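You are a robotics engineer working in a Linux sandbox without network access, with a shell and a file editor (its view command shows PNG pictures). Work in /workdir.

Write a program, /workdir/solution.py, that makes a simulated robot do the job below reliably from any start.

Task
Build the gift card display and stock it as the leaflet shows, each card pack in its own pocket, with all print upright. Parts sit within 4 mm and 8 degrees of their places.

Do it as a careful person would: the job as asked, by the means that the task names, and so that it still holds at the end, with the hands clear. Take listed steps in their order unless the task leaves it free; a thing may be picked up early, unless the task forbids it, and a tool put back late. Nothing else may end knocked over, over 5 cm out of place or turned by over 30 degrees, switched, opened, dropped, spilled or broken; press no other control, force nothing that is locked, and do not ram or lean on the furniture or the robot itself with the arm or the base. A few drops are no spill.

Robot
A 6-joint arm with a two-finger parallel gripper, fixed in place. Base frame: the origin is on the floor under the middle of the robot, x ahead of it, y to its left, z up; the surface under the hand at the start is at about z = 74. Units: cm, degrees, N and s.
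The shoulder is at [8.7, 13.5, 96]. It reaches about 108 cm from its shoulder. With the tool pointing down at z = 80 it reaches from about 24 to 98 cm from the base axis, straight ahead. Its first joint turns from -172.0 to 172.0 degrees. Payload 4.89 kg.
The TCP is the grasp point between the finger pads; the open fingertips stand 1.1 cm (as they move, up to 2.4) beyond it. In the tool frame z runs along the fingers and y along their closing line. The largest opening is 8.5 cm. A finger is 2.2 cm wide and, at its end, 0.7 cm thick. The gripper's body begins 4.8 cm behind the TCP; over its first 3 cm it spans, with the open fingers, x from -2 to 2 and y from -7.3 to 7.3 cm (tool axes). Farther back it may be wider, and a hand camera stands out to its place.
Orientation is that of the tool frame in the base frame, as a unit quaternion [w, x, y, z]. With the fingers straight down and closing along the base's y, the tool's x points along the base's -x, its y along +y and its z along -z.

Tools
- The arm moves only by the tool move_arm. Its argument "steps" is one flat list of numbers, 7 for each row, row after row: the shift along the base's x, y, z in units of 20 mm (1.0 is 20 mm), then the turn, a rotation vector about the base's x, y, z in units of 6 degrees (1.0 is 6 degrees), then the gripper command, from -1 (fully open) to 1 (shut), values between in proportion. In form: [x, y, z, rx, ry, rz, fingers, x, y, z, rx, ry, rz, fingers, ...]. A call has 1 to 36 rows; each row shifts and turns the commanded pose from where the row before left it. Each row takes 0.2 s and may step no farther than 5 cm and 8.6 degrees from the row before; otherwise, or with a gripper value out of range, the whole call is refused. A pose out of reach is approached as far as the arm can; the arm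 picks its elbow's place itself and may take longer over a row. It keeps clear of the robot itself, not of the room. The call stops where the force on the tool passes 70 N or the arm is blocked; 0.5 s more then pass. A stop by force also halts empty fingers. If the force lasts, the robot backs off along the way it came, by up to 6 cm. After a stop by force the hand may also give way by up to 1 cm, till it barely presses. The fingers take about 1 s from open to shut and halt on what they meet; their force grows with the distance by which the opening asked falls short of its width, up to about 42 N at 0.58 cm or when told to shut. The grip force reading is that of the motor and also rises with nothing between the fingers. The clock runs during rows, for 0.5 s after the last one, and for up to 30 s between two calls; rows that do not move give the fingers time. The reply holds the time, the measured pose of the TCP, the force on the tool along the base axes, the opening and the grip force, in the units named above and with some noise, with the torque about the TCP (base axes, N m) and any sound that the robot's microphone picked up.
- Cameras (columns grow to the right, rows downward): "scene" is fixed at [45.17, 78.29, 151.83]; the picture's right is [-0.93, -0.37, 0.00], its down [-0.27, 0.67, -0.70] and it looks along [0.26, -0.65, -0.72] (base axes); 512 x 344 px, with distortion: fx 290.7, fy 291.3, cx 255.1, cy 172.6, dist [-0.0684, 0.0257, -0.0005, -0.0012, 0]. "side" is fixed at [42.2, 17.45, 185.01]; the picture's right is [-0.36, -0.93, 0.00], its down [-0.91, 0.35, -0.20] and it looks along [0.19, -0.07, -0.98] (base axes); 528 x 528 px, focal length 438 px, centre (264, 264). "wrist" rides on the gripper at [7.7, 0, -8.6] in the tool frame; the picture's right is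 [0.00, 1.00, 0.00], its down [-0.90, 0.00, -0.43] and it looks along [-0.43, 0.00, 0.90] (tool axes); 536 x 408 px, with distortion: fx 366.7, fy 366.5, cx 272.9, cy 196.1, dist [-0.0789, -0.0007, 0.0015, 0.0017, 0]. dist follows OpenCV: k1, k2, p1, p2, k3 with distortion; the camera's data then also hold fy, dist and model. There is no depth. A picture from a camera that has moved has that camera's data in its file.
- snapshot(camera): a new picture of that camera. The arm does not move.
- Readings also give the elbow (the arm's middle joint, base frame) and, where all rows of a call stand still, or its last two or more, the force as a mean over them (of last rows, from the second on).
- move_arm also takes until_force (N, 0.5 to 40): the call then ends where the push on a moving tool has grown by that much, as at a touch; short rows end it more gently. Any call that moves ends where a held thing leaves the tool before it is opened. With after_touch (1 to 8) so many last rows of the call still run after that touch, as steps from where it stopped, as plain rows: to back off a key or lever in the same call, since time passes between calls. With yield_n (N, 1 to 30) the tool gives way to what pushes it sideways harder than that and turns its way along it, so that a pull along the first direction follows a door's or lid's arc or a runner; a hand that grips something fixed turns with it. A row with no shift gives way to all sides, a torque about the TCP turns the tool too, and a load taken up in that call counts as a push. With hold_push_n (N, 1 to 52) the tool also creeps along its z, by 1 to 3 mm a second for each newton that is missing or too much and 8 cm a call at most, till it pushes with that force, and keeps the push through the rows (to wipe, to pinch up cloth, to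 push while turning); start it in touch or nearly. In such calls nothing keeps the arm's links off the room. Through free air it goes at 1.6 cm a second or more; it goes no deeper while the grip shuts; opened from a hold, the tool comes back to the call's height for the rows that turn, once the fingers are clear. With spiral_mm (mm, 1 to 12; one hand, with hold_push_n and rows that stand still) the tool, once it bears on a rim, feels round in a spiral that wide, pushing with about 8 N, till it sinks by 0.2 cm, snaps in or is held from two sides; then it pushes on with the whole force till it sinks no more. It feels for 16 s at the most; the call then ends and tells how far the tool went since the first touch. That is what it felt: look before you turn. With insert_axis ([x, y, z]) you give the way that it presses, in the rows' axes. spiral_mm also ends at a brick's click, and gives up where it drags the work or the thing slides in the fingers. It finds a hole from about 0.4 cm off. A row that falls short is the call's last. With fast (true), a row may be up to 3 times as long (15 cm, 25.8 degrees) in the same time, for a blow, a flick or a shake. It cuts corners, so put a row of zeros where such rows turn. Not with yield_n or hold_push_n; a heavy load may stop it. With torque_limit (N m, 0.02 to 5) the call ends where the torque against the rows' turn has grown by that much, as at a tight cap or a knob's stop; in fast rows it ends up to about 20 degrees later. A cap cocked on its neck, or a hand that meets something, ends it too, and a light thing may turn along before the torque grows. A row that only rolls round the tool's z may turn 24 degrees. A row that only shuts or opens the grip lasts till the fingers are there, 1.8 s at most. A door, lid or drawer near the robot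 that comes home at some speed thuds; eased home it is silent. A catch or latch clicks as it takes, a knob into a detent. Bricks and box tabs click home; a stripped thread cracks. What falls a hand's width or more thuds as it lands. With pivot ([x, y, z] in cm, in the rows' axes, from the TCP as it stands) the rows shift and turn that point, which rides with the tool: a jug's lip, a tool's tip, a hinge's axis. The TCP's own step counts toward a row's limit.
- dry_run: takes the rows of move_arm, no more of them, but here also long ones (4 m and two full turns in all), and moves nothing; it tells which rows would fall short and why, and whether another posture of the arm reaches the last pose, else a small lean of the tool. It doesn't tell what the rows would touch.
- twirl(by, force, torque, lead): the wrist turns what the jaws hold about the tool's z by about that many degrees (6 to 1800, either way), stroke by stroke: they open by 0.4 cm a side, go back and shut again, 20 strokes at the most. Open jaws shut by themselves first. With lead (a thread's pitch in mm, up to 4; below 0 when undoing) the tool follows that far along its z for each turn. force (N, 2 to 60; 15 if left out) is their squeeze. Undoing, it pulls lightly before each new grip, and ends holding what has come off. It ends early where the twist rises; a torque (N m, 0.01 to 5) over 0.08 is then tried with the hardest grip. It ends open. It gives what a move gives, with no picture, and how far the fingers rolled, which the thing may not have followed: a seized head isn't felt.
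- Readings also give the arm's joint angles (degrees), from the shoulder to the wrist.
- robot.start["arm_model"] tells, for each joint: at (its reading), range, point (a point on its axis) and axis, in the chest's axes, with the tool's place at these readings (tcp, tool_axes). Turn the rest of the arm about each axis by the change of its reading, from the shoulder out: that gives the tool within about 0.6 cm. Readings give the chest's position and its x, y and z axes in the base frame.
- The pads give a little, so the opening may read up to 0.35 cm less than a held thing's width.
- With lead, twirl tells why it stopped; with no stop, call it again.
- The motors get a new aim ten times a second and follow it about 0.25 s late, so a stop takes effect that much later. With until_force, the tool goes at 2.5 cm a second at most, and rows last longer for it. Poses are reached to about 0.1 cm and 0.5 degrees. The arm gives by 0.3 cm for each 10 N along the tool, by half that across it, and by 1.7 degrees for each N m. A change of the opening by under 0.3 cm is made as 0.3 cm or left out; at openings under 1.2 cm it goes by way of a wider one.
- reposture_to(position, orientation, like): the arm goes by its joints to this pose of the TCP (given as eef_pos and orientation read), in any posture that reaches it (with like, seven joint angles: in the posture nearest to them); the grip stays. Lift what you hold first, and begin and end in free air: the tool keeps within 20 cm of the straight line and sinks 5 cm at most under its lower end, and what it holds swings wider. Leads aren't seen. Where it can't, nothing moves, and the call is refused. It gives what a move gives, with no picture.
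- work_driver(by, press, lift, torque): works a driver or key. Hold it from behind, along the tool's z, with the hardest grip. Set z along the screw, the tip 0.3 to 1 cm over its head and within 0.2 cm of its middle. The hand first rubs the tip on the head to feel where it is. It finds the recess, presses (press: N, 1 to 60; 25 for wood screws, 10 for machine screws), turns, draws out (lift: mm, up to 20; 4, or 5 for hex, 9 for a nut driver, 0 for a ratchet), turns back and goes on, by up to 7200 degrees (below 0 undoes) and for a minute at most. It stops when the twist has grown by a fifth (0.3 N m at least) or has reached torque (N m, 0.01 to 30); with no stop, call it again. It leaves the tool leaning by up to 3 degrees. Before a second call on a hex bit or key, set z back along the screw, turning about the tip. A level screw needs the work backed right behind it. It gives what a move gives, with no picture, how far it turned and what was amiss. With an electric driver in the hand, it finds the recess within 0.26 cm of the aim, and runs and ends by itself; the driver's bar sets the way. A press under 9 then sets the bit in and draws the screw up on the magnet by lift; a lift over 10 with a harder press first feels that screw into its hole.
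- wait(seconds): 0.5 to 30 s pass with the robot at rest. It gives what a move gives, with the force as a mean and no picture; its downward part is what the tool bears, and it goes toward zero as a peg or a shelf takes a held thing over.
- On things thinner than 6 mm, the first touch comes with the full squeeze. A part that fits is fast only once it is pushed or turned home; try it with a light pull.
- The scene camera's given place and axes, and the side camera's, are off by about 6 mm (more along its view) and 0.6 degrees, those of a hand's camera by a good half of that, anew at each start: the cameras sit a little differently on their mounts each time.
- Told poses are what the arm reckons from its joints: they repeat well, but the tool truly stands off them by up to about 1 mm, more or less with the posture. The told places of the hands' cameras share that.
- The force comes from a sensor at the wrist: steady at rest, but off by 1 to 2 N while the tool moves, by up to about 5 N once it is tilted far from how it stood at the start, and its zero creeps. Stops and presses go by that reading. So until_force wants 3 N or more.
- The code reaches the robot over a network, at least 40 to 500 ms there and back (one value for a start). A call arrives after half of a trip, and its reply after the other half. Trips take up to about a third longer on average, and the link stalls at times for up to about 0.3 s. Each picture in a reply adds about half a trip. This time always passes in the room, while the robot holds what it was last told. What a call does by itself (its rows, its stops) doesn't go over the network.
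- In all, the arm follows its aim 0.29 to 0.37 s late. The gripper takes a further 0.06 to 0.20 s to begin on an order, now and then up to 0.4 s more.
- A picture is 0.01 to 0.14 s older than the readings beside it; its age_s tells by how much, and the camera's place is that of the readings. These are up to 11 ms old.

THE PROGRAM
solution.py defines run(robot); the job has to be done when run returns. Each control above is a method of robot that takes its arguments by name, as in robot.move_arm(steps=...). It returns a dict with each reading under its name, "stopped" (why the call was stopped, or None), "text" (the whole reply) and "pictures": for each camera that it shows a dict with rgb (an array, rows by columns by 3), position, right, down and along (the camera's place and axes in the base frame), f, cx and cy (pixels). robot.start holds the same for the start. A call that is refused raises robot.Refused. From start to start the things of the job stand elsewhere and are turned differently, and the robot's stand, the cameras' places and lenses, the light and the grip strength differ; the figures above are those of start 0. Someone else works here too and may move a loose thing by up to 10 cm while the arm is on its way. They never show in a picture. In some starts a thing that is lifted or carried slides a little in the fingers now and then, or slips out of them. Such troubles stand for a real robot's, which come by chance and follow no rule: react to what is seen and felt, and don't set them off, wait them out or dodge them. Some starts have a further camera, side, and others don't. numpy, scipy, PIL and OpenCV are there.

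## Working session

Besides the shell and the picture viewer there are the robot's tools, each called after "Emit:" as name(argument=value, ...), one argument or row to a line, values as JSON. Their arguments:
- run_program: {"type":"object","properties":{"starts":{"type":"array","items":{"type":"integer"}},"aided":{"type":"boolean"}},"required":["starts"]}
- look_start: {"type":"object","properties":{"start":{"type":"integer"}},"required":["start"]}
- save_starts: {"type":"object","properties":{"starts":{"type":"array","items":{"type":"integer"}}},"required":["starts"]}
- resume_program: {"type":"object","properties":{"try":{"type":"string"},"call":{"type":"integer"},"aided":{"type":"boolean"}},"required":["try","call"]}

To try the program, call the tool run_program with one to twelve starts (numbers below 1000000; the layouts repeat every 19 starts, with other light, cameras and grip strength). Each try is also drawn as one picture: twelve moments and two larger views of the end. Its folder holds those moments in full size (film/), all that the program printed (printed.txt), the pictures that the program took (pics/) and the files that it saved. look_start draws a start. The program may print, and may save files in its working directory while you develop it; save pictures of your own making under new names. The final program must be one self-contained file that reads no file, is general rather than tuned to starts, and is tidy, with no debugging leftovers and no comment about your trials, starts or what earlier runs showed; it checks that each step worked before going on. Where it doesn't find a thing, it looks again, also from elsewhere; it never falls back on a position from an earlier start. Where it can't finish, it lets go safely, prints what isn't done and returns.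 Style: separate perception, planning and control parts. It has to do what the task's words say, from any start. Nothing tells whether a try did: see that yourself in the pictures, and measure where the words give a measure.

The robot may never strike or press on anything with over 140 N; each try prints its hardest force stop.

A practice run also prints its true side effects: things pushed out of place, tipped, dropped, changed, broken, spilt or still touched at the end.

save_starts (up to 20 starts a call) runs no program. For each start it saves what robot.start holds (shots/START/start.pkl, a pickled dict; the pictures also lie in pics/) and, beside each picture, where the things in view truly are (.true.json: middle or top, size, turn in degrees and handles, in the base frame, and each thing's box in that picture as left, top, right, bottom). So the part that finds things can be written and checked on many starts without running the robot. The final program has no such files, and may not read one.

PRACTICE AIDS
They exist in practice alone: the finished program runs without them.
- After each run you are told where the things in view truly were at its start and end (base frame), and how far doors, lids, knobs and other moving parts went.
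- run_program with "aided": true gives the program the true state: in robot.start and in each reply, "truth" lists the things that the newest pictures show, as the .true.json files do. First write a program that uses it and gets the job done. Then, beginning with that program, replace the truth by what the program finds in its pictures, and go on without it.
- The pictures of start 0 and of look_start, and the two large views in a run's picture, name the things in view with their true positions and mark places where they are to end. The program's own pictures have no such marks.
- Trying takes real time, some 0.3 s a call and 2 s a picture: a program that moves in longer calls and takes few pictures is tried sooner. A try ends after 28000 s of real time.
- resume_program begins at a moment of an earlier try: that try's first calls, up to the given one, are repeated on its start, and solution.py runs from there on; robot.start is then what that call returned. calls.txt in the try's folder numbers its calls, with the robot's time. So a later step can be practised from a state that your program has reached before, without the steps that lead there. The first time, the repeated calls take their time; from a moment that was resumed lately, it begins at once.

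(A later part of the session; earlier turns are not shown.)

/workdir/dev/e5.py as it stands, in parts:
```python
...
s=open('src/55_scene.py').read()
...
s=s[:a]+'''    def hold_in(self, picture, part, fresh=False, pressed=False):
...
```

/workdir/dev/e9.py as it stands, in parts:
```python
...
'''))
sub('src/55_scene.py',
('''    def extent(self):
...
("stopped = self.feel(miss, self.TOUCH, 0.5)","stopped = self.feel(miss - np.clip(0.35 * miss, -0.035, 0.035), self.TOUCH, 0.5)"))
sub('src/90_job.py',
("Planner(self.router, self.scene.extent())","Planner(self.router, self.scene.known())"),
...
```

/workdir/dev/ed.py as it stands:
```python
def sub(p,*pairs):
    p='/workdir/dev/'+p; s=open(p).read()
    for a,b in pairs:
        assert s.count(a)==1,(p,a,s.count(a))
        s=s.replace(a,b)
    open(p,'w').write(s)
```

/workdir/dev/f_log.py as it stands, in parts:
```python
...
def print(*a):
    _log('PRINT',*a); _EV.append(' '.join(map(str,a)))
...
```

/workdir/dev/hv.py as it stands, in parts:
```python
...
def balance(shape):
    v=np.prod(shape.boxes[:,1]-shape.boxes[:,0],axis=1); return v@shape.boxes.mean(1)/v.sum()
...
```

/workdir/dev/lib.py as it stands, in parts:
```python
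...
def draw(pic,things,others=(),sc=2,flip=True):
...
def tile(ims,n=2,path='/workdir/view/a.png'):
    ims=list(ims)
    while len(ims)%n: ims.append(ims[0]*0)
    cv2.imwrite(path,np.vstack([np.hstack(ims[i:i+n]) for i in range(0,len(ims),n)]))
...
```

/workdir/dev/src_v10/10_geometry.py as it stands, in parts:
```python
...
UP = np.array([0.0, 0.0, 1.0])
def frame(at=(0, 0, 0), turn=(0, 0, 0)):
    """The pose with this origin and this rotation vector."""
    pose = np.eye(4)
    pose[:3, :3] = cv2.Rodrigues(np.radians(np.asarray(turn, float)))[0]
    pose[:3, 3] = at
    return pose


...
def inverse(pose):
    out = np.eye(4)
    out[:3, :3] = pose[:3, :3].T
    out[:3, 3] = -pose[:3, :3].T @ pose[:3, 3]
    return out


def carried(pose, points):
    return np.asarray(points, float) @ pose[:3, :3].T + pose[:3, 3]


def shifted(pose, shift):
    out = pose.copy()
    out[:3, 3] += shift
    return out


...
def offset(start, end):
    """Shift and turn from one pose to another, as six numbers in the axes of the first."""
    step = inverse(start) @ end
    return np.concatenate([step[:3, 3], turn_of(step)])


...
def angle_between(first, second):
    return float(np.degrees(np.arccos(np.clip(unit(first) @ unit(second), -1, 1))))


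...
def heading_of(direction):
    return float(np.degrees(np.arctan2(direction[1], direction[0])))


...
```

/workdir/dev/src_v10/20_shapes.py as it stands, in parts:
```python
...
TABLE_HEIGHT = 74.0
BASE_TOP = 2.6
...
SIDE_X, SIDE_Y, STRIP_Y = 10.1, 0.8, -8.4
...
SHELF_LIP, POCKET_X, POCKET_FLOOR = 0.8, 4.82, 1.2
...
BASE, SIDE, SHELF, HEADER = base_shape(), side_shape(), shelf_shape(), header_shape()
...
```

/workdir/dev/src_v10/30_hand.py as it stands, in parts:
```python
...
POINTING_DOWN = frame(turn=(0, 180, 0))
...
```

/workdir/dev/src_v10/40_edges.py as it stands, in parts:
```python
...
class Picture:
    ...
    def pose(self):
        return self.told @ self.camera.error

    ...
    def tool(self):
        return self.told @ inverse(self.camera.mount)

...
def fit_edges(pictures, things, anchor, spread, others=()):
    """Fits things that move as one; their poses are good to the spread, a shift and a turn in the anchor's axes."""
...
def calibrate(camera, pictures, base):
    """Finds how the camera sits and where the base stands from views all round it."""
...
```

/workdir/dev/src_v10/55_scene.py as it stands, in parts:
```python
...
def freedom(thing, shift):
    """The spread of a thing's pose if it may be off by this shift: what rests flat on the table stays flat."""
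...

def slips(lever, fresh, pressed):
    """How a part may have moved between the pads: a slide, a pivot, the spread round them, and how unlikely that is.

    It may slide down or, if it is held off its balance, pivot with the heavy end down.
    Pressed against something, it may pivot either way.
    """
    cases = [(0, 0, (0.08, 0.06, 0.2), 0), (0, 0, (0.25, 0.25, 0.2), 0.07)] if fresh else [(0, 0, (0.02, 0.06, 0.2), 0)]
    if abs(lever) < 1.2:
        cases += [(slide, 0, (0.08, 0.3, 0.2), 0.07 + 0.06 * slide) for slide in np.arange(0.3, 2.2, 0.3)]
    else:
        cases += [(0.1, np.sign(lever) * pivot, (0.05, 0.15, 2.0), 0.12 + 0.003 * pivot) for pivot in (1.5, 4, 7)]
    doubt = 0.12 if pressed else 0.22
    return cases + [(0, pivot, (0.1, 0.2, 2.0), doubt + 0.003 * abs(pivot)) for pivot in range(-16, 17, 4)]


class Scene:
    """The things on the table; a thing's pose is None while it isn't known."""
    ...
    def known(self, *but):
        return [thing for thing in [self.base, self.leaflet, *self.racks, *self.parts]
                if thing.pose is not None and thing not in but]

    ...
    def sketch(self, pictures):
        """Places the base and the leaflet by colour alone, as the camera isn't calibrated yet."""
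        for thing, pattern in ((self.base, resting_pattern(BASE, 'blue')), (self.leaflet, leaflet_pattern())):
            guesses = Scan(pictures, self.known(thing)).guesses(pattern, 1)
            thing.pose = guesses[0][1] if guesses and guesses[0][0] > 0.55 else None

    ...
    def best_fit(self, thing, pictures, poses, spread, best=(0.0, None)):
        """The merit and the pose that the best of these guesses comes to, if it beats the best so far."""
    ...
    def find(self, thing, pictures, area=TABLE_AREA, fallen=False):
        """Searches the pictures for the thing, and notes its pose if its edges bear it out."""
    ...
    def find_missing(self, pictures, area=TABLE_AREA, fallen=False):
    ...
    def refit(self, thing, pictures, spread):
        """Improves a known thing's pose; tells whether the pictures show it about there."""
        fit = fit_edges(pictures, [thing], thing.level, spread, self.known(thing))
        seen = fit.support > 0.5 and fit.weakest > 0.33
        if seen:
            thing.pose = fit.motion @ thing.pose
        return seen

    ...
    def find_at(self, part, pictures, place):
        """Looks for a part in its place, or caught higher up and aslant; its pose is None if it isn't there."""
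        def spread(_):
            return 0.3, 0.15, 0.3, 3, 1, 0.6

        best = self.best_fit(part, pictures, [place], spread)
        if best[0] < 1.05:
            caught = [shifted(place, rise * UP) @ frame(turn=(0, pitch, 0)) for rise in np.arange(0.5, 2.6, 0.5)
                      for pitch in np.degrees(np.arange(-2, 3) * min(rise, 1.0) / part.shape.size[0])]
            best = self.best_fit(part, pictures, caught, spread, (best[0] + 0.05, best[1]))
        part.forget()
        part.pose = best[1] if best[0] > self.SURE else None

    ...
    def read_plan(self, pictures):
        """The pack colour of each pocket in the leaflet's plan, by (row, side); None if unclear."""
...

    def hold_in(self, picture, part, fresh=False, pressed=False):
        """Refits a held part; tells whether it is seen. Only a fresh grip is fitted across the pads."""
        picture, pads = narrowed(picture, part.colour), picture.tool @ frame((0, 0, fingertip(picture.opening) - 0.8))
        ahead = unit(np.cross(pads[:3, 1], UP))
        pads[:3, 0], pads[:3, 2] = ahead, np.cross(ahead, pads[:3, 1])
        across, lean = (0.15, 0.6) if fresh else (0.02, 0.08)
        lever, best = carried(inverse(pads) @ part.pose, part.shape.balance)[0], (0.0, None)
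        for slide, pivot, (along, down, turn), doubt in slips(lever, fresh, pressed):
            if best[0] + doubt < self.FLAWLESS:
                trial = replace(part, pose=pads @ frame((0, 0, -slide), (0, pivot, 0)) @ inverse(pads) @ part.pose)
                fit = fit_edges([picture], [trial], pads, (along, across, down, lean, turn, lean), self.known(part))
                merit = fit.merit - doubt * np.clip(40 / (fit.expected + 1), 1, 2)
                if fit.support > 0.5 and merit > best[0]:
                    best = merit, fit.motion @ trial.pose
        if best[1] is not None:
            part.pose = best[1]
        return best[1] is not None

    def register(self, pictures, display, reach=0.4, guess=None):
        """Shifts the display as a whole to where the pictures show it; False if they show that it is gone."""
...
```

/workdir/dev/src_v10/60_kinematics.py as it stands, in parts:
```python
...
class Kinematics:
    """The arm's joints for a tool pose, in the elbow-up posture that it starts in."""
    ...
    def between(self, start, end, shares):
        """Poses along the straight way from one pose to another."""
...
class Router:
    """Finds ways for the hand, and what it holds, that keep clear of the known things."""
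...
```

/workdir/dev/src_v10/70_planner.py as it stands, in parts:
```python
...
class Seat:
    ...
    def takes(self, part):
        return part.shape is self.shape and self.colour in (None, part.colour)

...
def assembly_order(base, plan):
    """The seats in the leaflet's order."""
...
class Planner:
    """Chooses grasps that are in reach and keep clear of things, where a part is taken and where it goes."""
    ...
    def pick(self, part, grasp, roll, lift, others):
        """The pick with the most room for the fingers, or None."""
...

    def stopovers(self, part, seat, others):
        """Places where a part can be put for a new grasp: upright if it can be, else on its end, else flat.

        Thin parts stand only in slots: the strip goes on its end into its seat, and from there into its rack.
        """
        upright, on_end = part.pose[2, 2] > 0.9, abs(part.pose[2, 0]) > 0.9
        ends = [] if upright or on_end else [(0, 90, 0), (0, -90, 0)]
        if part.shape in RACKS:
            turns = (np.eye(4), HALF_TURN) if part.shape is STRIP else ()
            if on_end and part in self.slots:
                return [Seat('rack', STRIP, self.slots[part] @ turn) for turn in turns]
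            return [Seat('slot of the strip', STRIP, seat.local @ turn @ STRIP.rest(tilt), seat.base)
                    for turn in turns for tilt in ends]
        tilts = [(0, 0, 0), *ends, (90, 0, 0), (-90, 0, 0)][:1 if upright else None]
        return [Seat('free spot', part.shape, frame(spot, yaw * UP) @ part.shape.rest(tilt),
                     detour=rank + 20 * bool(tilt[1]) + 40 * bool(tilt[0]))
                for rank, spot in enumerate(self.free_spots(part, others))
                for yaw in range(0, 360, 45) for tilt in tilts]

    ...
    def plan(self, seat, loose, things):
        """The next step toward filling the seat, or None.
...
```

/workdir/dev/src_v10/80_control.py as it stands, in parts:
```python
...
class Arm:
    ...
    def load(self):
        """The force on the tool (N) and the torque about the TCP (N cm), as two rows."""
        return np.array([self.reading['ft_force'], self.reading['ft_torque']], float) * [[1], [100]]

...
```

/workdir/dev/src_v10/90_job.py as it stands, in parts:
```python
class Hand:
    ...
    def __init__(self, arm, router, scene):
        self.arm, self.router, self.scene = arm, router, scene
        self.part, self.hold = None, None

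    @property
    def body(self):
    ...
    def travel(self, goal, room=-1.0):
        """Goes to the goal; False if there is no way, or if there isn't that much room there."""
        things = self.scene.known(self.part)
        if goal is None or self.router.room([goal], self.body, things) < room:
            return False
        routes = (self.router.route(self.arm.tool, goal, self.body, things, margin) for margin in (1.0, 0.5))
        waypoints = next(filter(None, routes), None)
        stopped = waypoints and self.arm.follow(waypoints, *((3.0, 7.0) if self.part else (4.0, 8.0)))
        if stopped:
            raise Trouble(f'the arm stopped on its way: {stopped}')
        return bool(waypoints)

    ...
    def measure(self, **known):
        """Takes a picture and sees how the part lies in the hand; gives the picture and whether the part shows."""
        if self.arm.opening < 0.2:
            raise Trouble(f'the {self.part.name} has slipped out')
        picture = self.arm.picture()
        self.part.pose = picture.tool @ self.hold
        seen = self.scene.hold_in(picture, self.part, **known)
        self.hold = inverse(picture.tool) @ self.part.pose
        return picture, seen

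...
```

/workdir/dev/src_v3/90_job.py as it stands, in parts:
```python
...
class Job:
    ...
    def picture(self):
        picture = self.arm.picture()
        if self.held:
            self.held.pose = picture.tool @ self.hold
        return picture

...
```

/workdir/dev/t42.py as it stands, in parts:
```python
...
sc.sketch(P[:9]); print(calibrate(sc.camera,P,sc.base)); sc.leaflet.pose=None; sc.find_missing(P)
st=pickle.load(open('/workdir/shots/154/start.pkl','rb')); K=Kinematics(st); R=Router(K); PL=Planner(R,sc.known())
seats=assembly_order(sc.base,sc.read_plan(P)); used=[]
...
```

View /workdir/view/a.png

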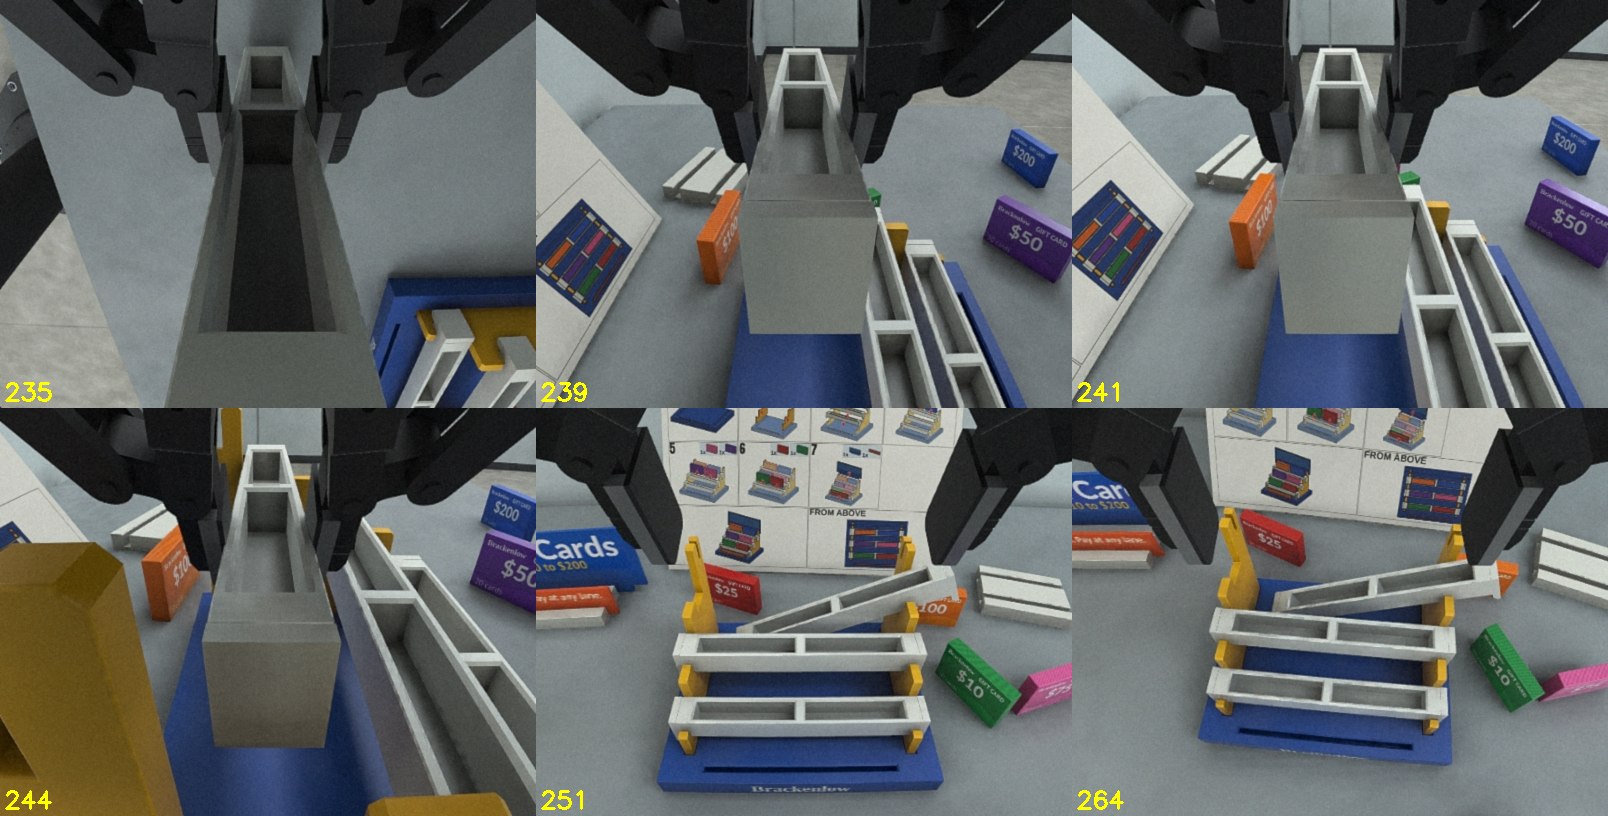

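```bash
cd /workdir/dev && cat > replay.py <<'EOF'
from lib import *
import json,os
from PIL import Image
class Replay:
    def __init__(s,name):
        s.D=f'/workdir/runs/{name}/pics'
        s.fs=sorted(glob.glob(s.D+'/*_wrist.json'),key=lambda f:int(os.path.basename(f).split('_')[0]))
        s.sc=sc=Scene(); P=[s.pic(f) for f in s.fs[1:14]]
        sc.sketch(P[:9]); assert calibrate(sc.camera,P,sc.base); sc.leaflet.pose=None; sc.find_missing(P)
        s.seats=assembly_order(sc.base,sc.read_plan(P)); s.used=[]
    def pic(s,f,opening=8.5):
        if isinstance(f,int): f=f'{s.D}/{f:03d}_wrist.json'
        d=json.load(open(f)); d['rgb']=np.array(Image.open(f[:-4]+'png').convert('RGB')); return Picture(d,s.sc.camera,opening)
    def seat(s,n):
        for seat in s.seats[:n]:
            p=next(p for p in s.sc.parts if seat.takes(p) and p not in s.used); s.used.append(p); p.pose=seat.pose; seat.part=p
EOF
cat > t43.py <<'EOF'
from replay import *
R=Replay('032_start173'); R.seat(4); sc=R.sc
sh=next(p for p in sc.parts if p.shape is SHELF and p not in R.used); sh.pose=None
P=[R.pic(n) for n in (221,224,226)]
sc.find(sh,P,[(26,86),(10,70)],True); print('stopover',sh.middle,sh.pose[2,:3],heading_of(sh.pose[:3,0]))
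ims=[draw(P[1],[sh],sc.known(sh),sc=1)]
for n,o in ((228,8.5),(231,4.6),(235,2.6),(239,2.6),(241,2.6),(244,2.6)):
    p=R.pic(n,o); print(n,'tcp',p.tool[:3,3],'axis',p.tool[:3,2],'tilt',round(angle_between(p.tool[:3,2],-UP),1))
    if n<235: ims.append(draw(p,[sh],sc.known(sh),sc=1))
tile(ims,3)
EOF
OMP_NUM_THREADS=1 python t43.py
```

```text
stopover [56.078 38.416 85.321] [-1. -0. -0.] -56.55143456917533
228 tcp [56.165 46.502 90.35 ] axis [-0.007 -0.866 -0.499] tilt 60.1
231 tcp [56.045 43.186 88.292] axis [ 0.001 -0.867 -0.499] tilt 60.1
235 tcp [56.074 40.167 87.831] axis [ 0.    -0.867 -0.499] tilt 60.1
239 tcp [82.393  8.22  95.521] axis [-0.001 -0.497 -0.868] tilt 29.8
241 tcp [82.406  8.23  93.5  ] axis [-0.001 -0.497 -0.868] tilt 29.8
244 tcp [82.314  8.283 86.896] axis [-0.003 -0.513 -0.858] tilt 30.9
```

View /workdir/view/a.png

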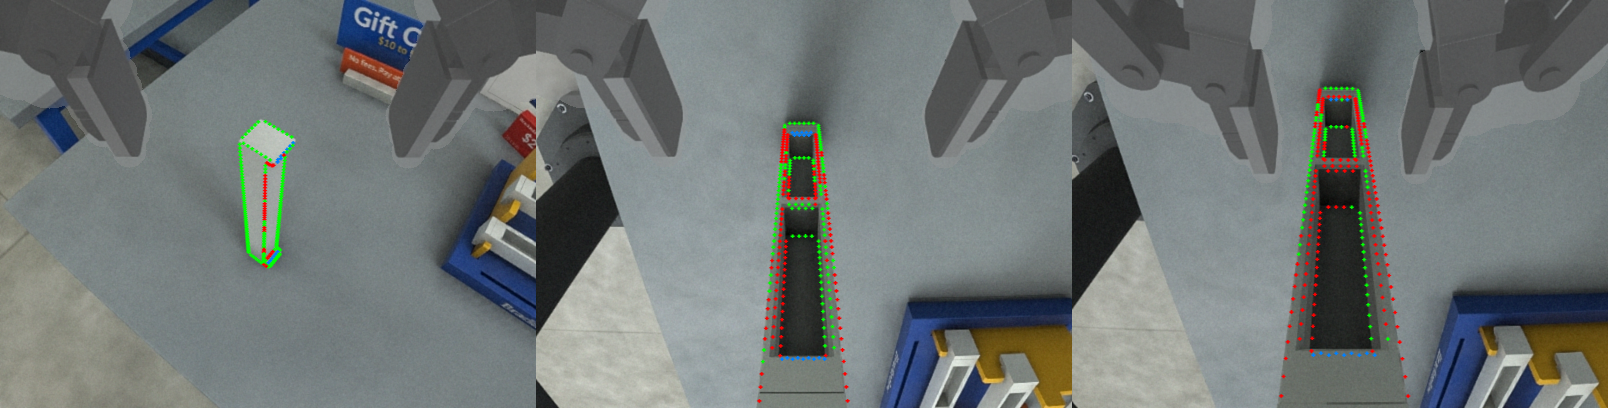

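```bash
cd /workdir/dev && PYTHONPATH=. python - <<'EOF'
from ed import sub
sub('src/55_scene.py',
('''def slips(lever, fresh, pressed):
    """How a part may have moved between the pads: a slide, a pivot, the spread round them, and how unlikely that is.

    It may slide down or, if it is held off its balance, pivot with the heavy end down.
    Pressed against something, it may pivot either way.
    """
    cases = [(0, 0, (0.08, 0.06, 0.2), 0), (0, 0, (0.25, 0.25, 0.2), 0.07)] if fresh else [(0, 0, (0.02, 0.06, 0.2), 0)]
    if abs(lever) < 1.2:
        cases += [(slide, 0, (0.08, 0.3, 0.2), 0.07 + 0.06 * slide) for slide in np.arange(0.3, 2.2, 0.3)]
    else:
        cases += [(0.1, np.sign(lever) * pivot, (0.05, 0.15, 2.0), 0.12 + 0.003 * pivot) for pivot in (1.5, 4, 7)]
    doubt = 0.12 if pressed else 0.22
    return cases + [(0, pivot, (0.1, 0.2, 2.0), doubt + 0.003 * abs(pivot)) for pivot in range(-16, 17, 4)]
''','''def mishaps(shape, place):
    """The poses of a part that has missed its place: caught higher up, or, for a shelf, off to one end and tipped."""
    for rise in np.arange(0.5, 2.6, 0.5):
        for pitch in np.degrees(np.arange(-2, 3) * min(rise, 1.0) / shape.size[0]):
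            yield shifted(place, rise * UP) @ frame(turn=(0, pitch, 0))
    depth = place[2, 3] - TABLE_HEIGHT - BASE_TOP
    for way, shift in itertools.product((-1, 1), np.arange(0.6, 7, 0.5)) if shape is SHELF else ():
        overhang = shape.size[0] / 2 - shift
        tipped = overhang < SIDE_X - 0.4
        notch = frame((way * (SIDE_X - 0.4 * tipped), 0, SHELF_LIP))
        pitch = np.degrees(np.arcsin((depth if tipped else -SHELF_LIP) / (SIDE_X - 0.4 + overhang)))
        yield place @ notch @ frame((0, 0, 0), (0, -way * pitch, 0)) @ inverse(notch) @ frame((way * shift, 0, 0))


def slips(shape, hold, slants, fresh, pressed):
    """How a part may have moved between the pads: a motion, the spread round it, and how unlikely it is.

    It may slide down, also at the slants that it was carried at, or pivot with the heavy end down if it is held
    off its balance. Pressed against something, it may pivot either way.
    """
    def moved(slide, pivot, slant=0):
        return frame(slide * frame(turn=(0, slant, 0))[:3, :3] @ -UP, (0, pivot, 0))

    still, lever = np.eye(4), carried(hold, shape.balance)[0]
    cases = [(still, (0.08, 0.06, 0.2), 0), (still, (0.25, 0.25, 0.2), 0.07)] if fresh else [(still, (0.02, 0.06, 0.2), 0)]
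    if abs(lever) < 1.2:
        slants = {0, *slants}
    else:
        cases += [(moved(0.1, np.sign(lever) * pivot), (0.05, 0.15, 2.0), 0.12 + 0.003 * pivot) for pivot in (1.5, 4, 7)]
    for slant, slide in itertools.product(sorted(slants), np.arange(0.3, 7, 0.3)):
        motion = moved(slide, 0, slant)
        pads = np.abs(inverse(motion @ hold)[:3, 3] - shape.middle) - shape.size / 2
        if pads.max() < 1.4:
            cases.append((motion, (0.3 if slant else 0.08, 0.3, 0.2), 0.07 + 0.06 * min(slide, 2.1) + 0.03 * bool(slant)))
    doubt = 0.12 if pressed else 0.22
    return cases + [(moved(0, pivot), (0.1, 0.2, 2.0), doubt + 0.003 * abs(pivot)) for pivot in range(-16, 17, 4)]
'''),
('''            caught = [shifted(place, rise * UP) @ frame(turn=(0, pitch, 0)) for rise in np.arange(0.5, 2.6, 0.5)
                      for pitch in np.degrees(np.arange(-2, 3) * min(rise, 1.0) / part.shape.size[0])]
            best = self.best_fit(part, pictures, caught, spread, (best[0] + 0.05, best[1]))
''','''            best = self.best_fit(part, pictures, mishaps(part.shape, place), spread, (best[0] + 0.05, best[1]))
'''),
('''        """Looks for a part in its place, or caught higher up and aslant; its pose is None if it isn't there."""''',
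 '''        """Looks for a part in its place, or caught near it; its pose is None if it isn't there."""'''),
('''    def hold_in(self, picture, part, fresh=False, pressed=False):
        """Refits a held part; tells whether it is seen. Only a fresh grip is fitted across the pads."""
''','''    def hold_in(self, picture, part, way=(), fresh=False, pressed=False):
        """Refits a held part after the tool poses of its way here; tells whether it is seen.

        Only a fresh grip is fitted across the pads.
        """
'''),
('''        lever, best = carried(inverse(pads) @ part.pose, part.shape.balance)[0], (0.0, None)
        for slide, pivot, (along, down, turn), doubt in slips(lever, fresh, pressed):
            if best[0] + doubt < self.FLAWLESS:
                trial = replace(part, pose=pads @ frame((0, 0, -slide), (0, pivot, 0)) @ inverse(pads) @ part.pose)
''','''        ups = [(inverse(pads) @ picture.tool)[:3, :3] @ tool[2, :3] for tool in way]
        slants = {22.5 * round(heading_of(up[[2, 0]]) / 22.5) for up in ups} - {0}
        hold, best = inverse(pads) @ part.pose, (0.0, None)
        for motion, (along, down, turn), doubt in slips(part.shape, hold, slants, fresh, pressed):
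            if best[0] + doubt < self.FLAWLESS:
                trial = replace(part, pose=pads @ motion @ hold)
'''))
sub('src/90_job.py',
('''        self.part, self.hold = None, None

''','''        self.part, self.hold, self.way = None, None, []

'''),
('''        waypoints = next(filter(None, routes), None)
''','''        waypoints = next(filter(None, routes), [])
        legs = zip([self.arm.tool, *waypoints], waypoints) if self.part else ()
        self.way = [tool for leg in legs for tool in self.router.kinematics.between(*leg, np.linspace(0, 1, 9))]
'''),
('''        seen = self.scene.hold_in(picture, self.part, **known)
        self.hold = inverse(picture.tool) @ self.part.pose
''','''        seen = self.scene.hold_in(picture, self.part, self.way, **known)
        self.hold, self.way = inverse(picture.tool) @ self.part.pose, []
'''))
EOF
cat > t44.py <<'EOF'
from replay import *
import time
R=Replay('032_start173'); R.seat(4); sc=R.sc; seat=R.seats[4]
sh=next(p for p in sc.parts if p.shape is SHELF and p not in R.used); sh.pose=None
P=[R.pic(n) for n in (221,224,226)]
sc.find(sh,P,[(26,86),(10,70)],True); sc.refit(sh,[R.pic(228)],freedom(sh,0.8)); sc.refit(sh,[R.pic(231,4.6)],freedom(sh,0.5))
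K=Kinematics(pickle.load(open('/workdir/shots/154/start.pkl','rb')))
p=R.pic(235,2.6); sh.pose=shifted(sh.pose,1.3*UP); b=sh.pose; print(sc.hold_in(p,sh,fresh=True),offset(b,sh.pose))
hold=inverse(p.tool)@sh.pose; last=p; ims=[]
for n in (239,241,244):
    p=R.pic(n,2.6); sh.pose=b=p.tool@hold; t=time.time()
    way=K.between(last.tool,p.tool,np.linspace(0,1,9)) if n==239 else ()
    print(n,sc.hold_in(p,sh,way),offset(b,sh.pose),'centre',sh.middle,round(time.time()-t,1),round(fit_edges([p],[sh],sh.pose,(0.01,)*6).merit,2),round(fit_edges([p],[replace(sh,pose=b)],sh.pose,(0.01,)*6).merit,2)); hold=inverse(p.tool)@sh.pose
for ns in ([251],[253,255],[259],[259,253,255]):
    pics=[R.pic(n) for n in ns]; sh.pose=None; sc.register(pics,[sc.base]+R.used); t=time.time(); sc.find_at(sh,pics,seat.pose)
    print(ns,None if sh.pose is None else (sh.middle,sh.pose[2,:3],round(fit_edges(pics,[sh],sh.pose,(0.01,)*6,sc.known(sh)).merit,2)),round(time.time()-t,1))
if sh.pose is not None:
    PL=Planner(Router(K),sc.known()); tr=PL.plan(seat,[p for p in sc.parts if p not in R.used],sc.known())
    print(tr and (tr.part.name,tr.seat.name,offset(POINTING_DOWN,tr.pick.grasp.tips),tr.pick.roll,tr.pick.opening,tr.pick.lift))
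EOF
OMP_NUM_THREADS=1 python t44.py; python build.py; python unused.py | head -3; awk 'length>120{print FILENAME": "FNR": "length}' src/*.py
```

```text
True [-0.021 -0.012 -0.018 -0.026  0.036 -0.01 ]
239 False [0. 0. 0. 0. 0. 0.] centre [82.42   7.031 93.832] 3.8 0.28 0.28
241 False [0. 0. 0. 0. 0. 0.] centre [82.433  7.041 91.811] 0.8 0.25 0.25
244 False [0. 0. 0. 0. 0. 0.] centre [82.338  7.063 85.229] 0.8 0.42 0.42
[251] None 2.5
[253, 255] (array([82.258,  3.085, 82.79 ]), array([ 0.412, -0.005,  0.911]), np.float64(1.09)) 5.7
[259] (array([82.304,  3.678, 82.569]), array([ 0.401, -0.013,  0.916]), np.float64(0.91)) 2.0
[259, 253, 255] (array([82.257,  3.084, 82.79 ]), array([ 0.413, -0.007,  0.911]), np.float64(1.05)) 7.5
('shelf', 'shelf 3', array([-0. ,  0. , -1.2,  0. , 15. ,  0. ]), 0, np.float64(3.5), np.float64(5.9))
2134 lines
123
534     trials = random.uniform(-1, 1, (3000, 6)) * random.uniform(0.3, 1, (3000, 1)) * spread
535     trials[0] = 0
src/55_scene.py: 52: 123
src/55_scene.py: 56: 121
src/55_scene.py: 61: 122
```

```bash
cd /workdir/dev && ls && wc -l src/*.py && diff -r src src_v10
```

```text
base.py
build.py
c0.npy
e1.py
e2.py
e3.py
e4.py
e5.py
e6.py
e7.py
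e8.py
e9.py
ed.py
ends.py
ev.sh
evh_src.pkl
evh_v1.pkl
evh_v2.pkl
evh_v3.pkl
evh_v4.pkl
evhold.py
f_drop.py
f_dry.py
f_hand.py
f_land.py
f_log.py
f_prec.py
f_resume.py
f_survey.py
f_thin.py
f_x1.py
final_v10.py
final_v9.py
hold.pkl
hs.py
hv.py
layouts.py
lg.sh
lib.py
m1.py
m2.py
meas.py
mkhold.py
mont.py
o1.txt
o2.txt
replay.py
resume.txt
rl.py
s1.py
s2.py
s3.py
s4.py
s5.py
s6.py
s7.py
seg.sh
show.py
sol.py
src
src_v10
src_v3
src_v4
src_v5
src_v6
src_v7
src_v8
src_v9
t1.py
t10.py
t11.py
t12.py
t13.py
t14.py
t15.py
t16.py
t17.py
t18.py
t19.py
t2.py
t20.py
t21.py
t22.py
t23.py
t24.py
t25.py
t26.py
t27.py
t28.py
t3.py
t30.py
t31.py
t32.py
t33.py
t34.py
t35.py
t4.py
t40.py
t41.py
t42.py
t43.py
t44.py
t5.py
t6.py
t7.py
t8.py
t9.py
tr.py
truths.pkl
tt.py
unused.py
v1.py
v2.py
v3.py
v4.py
v5.py
v6.py
x1.py
x2.py
    86 src/10_geometry.py
   164 src/20_shapes.py
    39 src/30_hand.py
   324 src/40_edges.py
   147 src/50_finder.py
   282 src/55_scene.py
   173 src/60_kinematics.py
   380 src/70_planner.py
   116 src/80_control.py
   423 src/90_job.py
  2134 total
diff -r src/55_scene.py src_v10/55_scene.py
28,39c28,29
< def mishaps(shape, place):
<     """The poses of a part that has missed its place: caught higher up, or, for a shelf, off to one end and tipped."""
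<     for rise in np.arange(0.5, 2.6, 0.5):
<         for pitch in np.degrees(np.arange(-2, 3) * min(rise, 1.0) / shape.size[0]):
<             yield shifted(place, rise * UP) @ frame(turn=(0, pitch, 0))
<     depth = place[2, 3] - TABLE_HEIGHT - BASE_TOP
<     for way, shift in itertools.product((-1, 1), np.arange(0.6, 7, 0.5)) if shape is SHELF else ():
<         overhang = shape.size[0] / 2 - shift
<         tipped = overhang < SIDE_X - 0.4
<         notch = frame((way * (SIDE_X - 0.4 * tipped), 0, SHELF_LIP))
<         pitch = np.degrees(np.arcsin((depth if tipped else -SHELF_LIP) / (SIDE_X - 0.4 + overhang)))
<         yield place @ notch @ frame((0, 0, 0), (0, -way * pitch, 0)) @ inverse(notch) @ frame((way * shift, 0, 0))
---
> def slips(lever, fresh, pressed):
>     """How a part may have moved between the pads: a slide, a pivot, the spread round them, and how unlikely that is.
41,46c31,32
< 
< def slips(shape, hold, slants, fresh, pressed):
<     """How a part may have moved between the pads: a motion, the spread round it, and how unlikely it is.
< 
<     It may slide down, also at the slants that it was carried at, or pivot with the heavy end down if it is held
<     off its balance. Pressed against something, it may pivot either way.
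---
>     It may slide down or, if it is held off its balance, pivot with the heavy end down.
>     Pressed against something, it may pivot either way.
48,52c34
<     def moved(slide, pivot, slant=0):
<         return frame(slide * frame(turn=(0, slant, 0))[:3, :3] @ -UP, (0, pivot, 0))
< 
<     still, lever = np.eye(4), carried(hold, shape.balance)[0]
<     cases = [(still, (0.08, 0.06, 0.2), 0), (still, (0.25, 0.25, 0.2), 0.07)] if fresh else [(still, (0.02, 0.06, 0.2), 0)]
---
>     cases = [(0, 0, (0.08, 0.06, 0.2), 0), (0, 0, (0.25, 0.25, 0.2), 0.07)] if fresh else [(0, 0, (0.02, 0.06, 0.2), 0)]
54c36
<         slants = {0, *slants}
---
>         cases += [(slide, 0, (0.08, 0.3, 0.2), 0.07 + 0.06 * slide) for slide in np.arange(0.3, 2.2, 0.3)]
56,61c38
<         cases += [(moved(0.1, np.sign(lever) * pivot), (0.05, 0.15, 2.0), 0.12 + 0.003 * pivot) for pivot in (1.5, 4, 7)]
<     for slant, slide in itertools.product(sorted(slants), np.arange(0.3, 7, 0.3)):
<         motion = moved(slide, 0, slant)
<         pads = np.abs(inverse(motion @ hold)[:3, 3] - shape.middle) - shape.size / 2
<         if pads.max() < 1.4:
<             cases.append((motion, (0.3 if slant else 0.08, 0.3, 0.2), 0.07 + 0.06 * min(slide, 2.1) + 0.03 * bool(slant)))
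---
>         cases += [(0.1, np.sign(lever) * pivot, (0.05, 0.15, 2.0), 0.12 + 0.003 * pivot) for pivot in (1.5, 4, 7)]
63c40
<     return cases + [(moved(0, pivot), (0.1, 0.2, 2.0), doubt + 0.003 * abs(pivot)) for pivot in range(-16, 17, 4)]
---
>     return cases + [(0, pivot, (0.1, 0.2, 2.0), doubt + 0.003 * abs(pivot)) for pivot in range(-16, 17, 4)]
184c161
<         """Looks for a part in its place, or caught near it; its pose is None if it isn't there."""
---
>         """Looks for a part in its place, or caught higher up and aslant; its pose is None if it isn't there."""
190c167,169
<             best = self.best_fit(part, pictures, mishaps(part.shape, place), spread, (best[0] + 0.05, best[1]))
---
>             caught = [shifted(place, rise * UP) @ frame(turn=(0, pitch, 0)) for rise in np.arange(0.5, 2.6, 0.5)
>                       for pitch in np.degrees(np.arange(-2, 3) * min(rise, 1.0) / part.shape.size[0])]
>             best = self.best_fit(part, pictures, caught, spread, (best[0] + 0.05, best[1]))
240,244c219,220
<     def hold_in(self, picture, part, way=(), fresh=False, pressed=False):
<         """Refits a held part after the tool poses of its way here; tells whether it is seen.
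< 
<         Only a fresh grip is fitted across the pads.
<         """
---
>     def hold_in(self, picture, part, fresh=False, pressed=False):
>         """Refits a held part; tells whether it is seen. Only a fresh grip is fitted across the pads."""
249,252c225,226
<         ups = [(inverse(pads) @ picture.tool)[:3, :3] @ tool[2, :3] for tool in way]
<         slants = {22.5 * round(heading_of(up[[2, 0]]) / 22.5) for up in ups} - {0}
<         hold, best = inverse(pads) @ part.pose, (0.0, None)
<         for motion, (along, down, turn), doubt in slips(part.shape, hold, slants, fresh, pressed):
---
>         lever, best = carried(inverse(pads) @ part.pose, part.shape.balance)[0], (0.0, None)
>         for slide, pivot, (along, down, turn), doubt in slips(lever, fresh, pressed):
254c228
<                 trial = replace(part, pose=pads @ motion @ hold)
---
>                 trial = replace(part, pose=pads @ frame((0, 0, -slide), (0, pivot, 0)) @ inverse(pads) @ part.pose)
diff -r src/90_job.py src_v10/90_job.py
6c6
<         self.part, self.hold, self.way = None, None, []
---
>         self.part, self.hold = None, None
19,21c19
<         waypoints = next(filter(None, routes), [])
<         legs = zip([self.arm.tool, *waypoints], waypoints) if self.part else ()
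<         self.way = [tool for leg in legs for tool in self.router.kinematics.between(*leg, np.linspace(0, 1, 9))]
---
>         waypoints = next(filter(None, routes), None)
38,39c36,37
<         seen = self.scene.hold_in(picture, self.part, self.way, **known)
<         self.hold, self.way = inverse(picture.tool) @ self.part.pose, []
---
>         seen = self.scene.hold_in(picture, self.part, **known)
>         self.hold = inverse(picture.tool) @ self.part.pose
```

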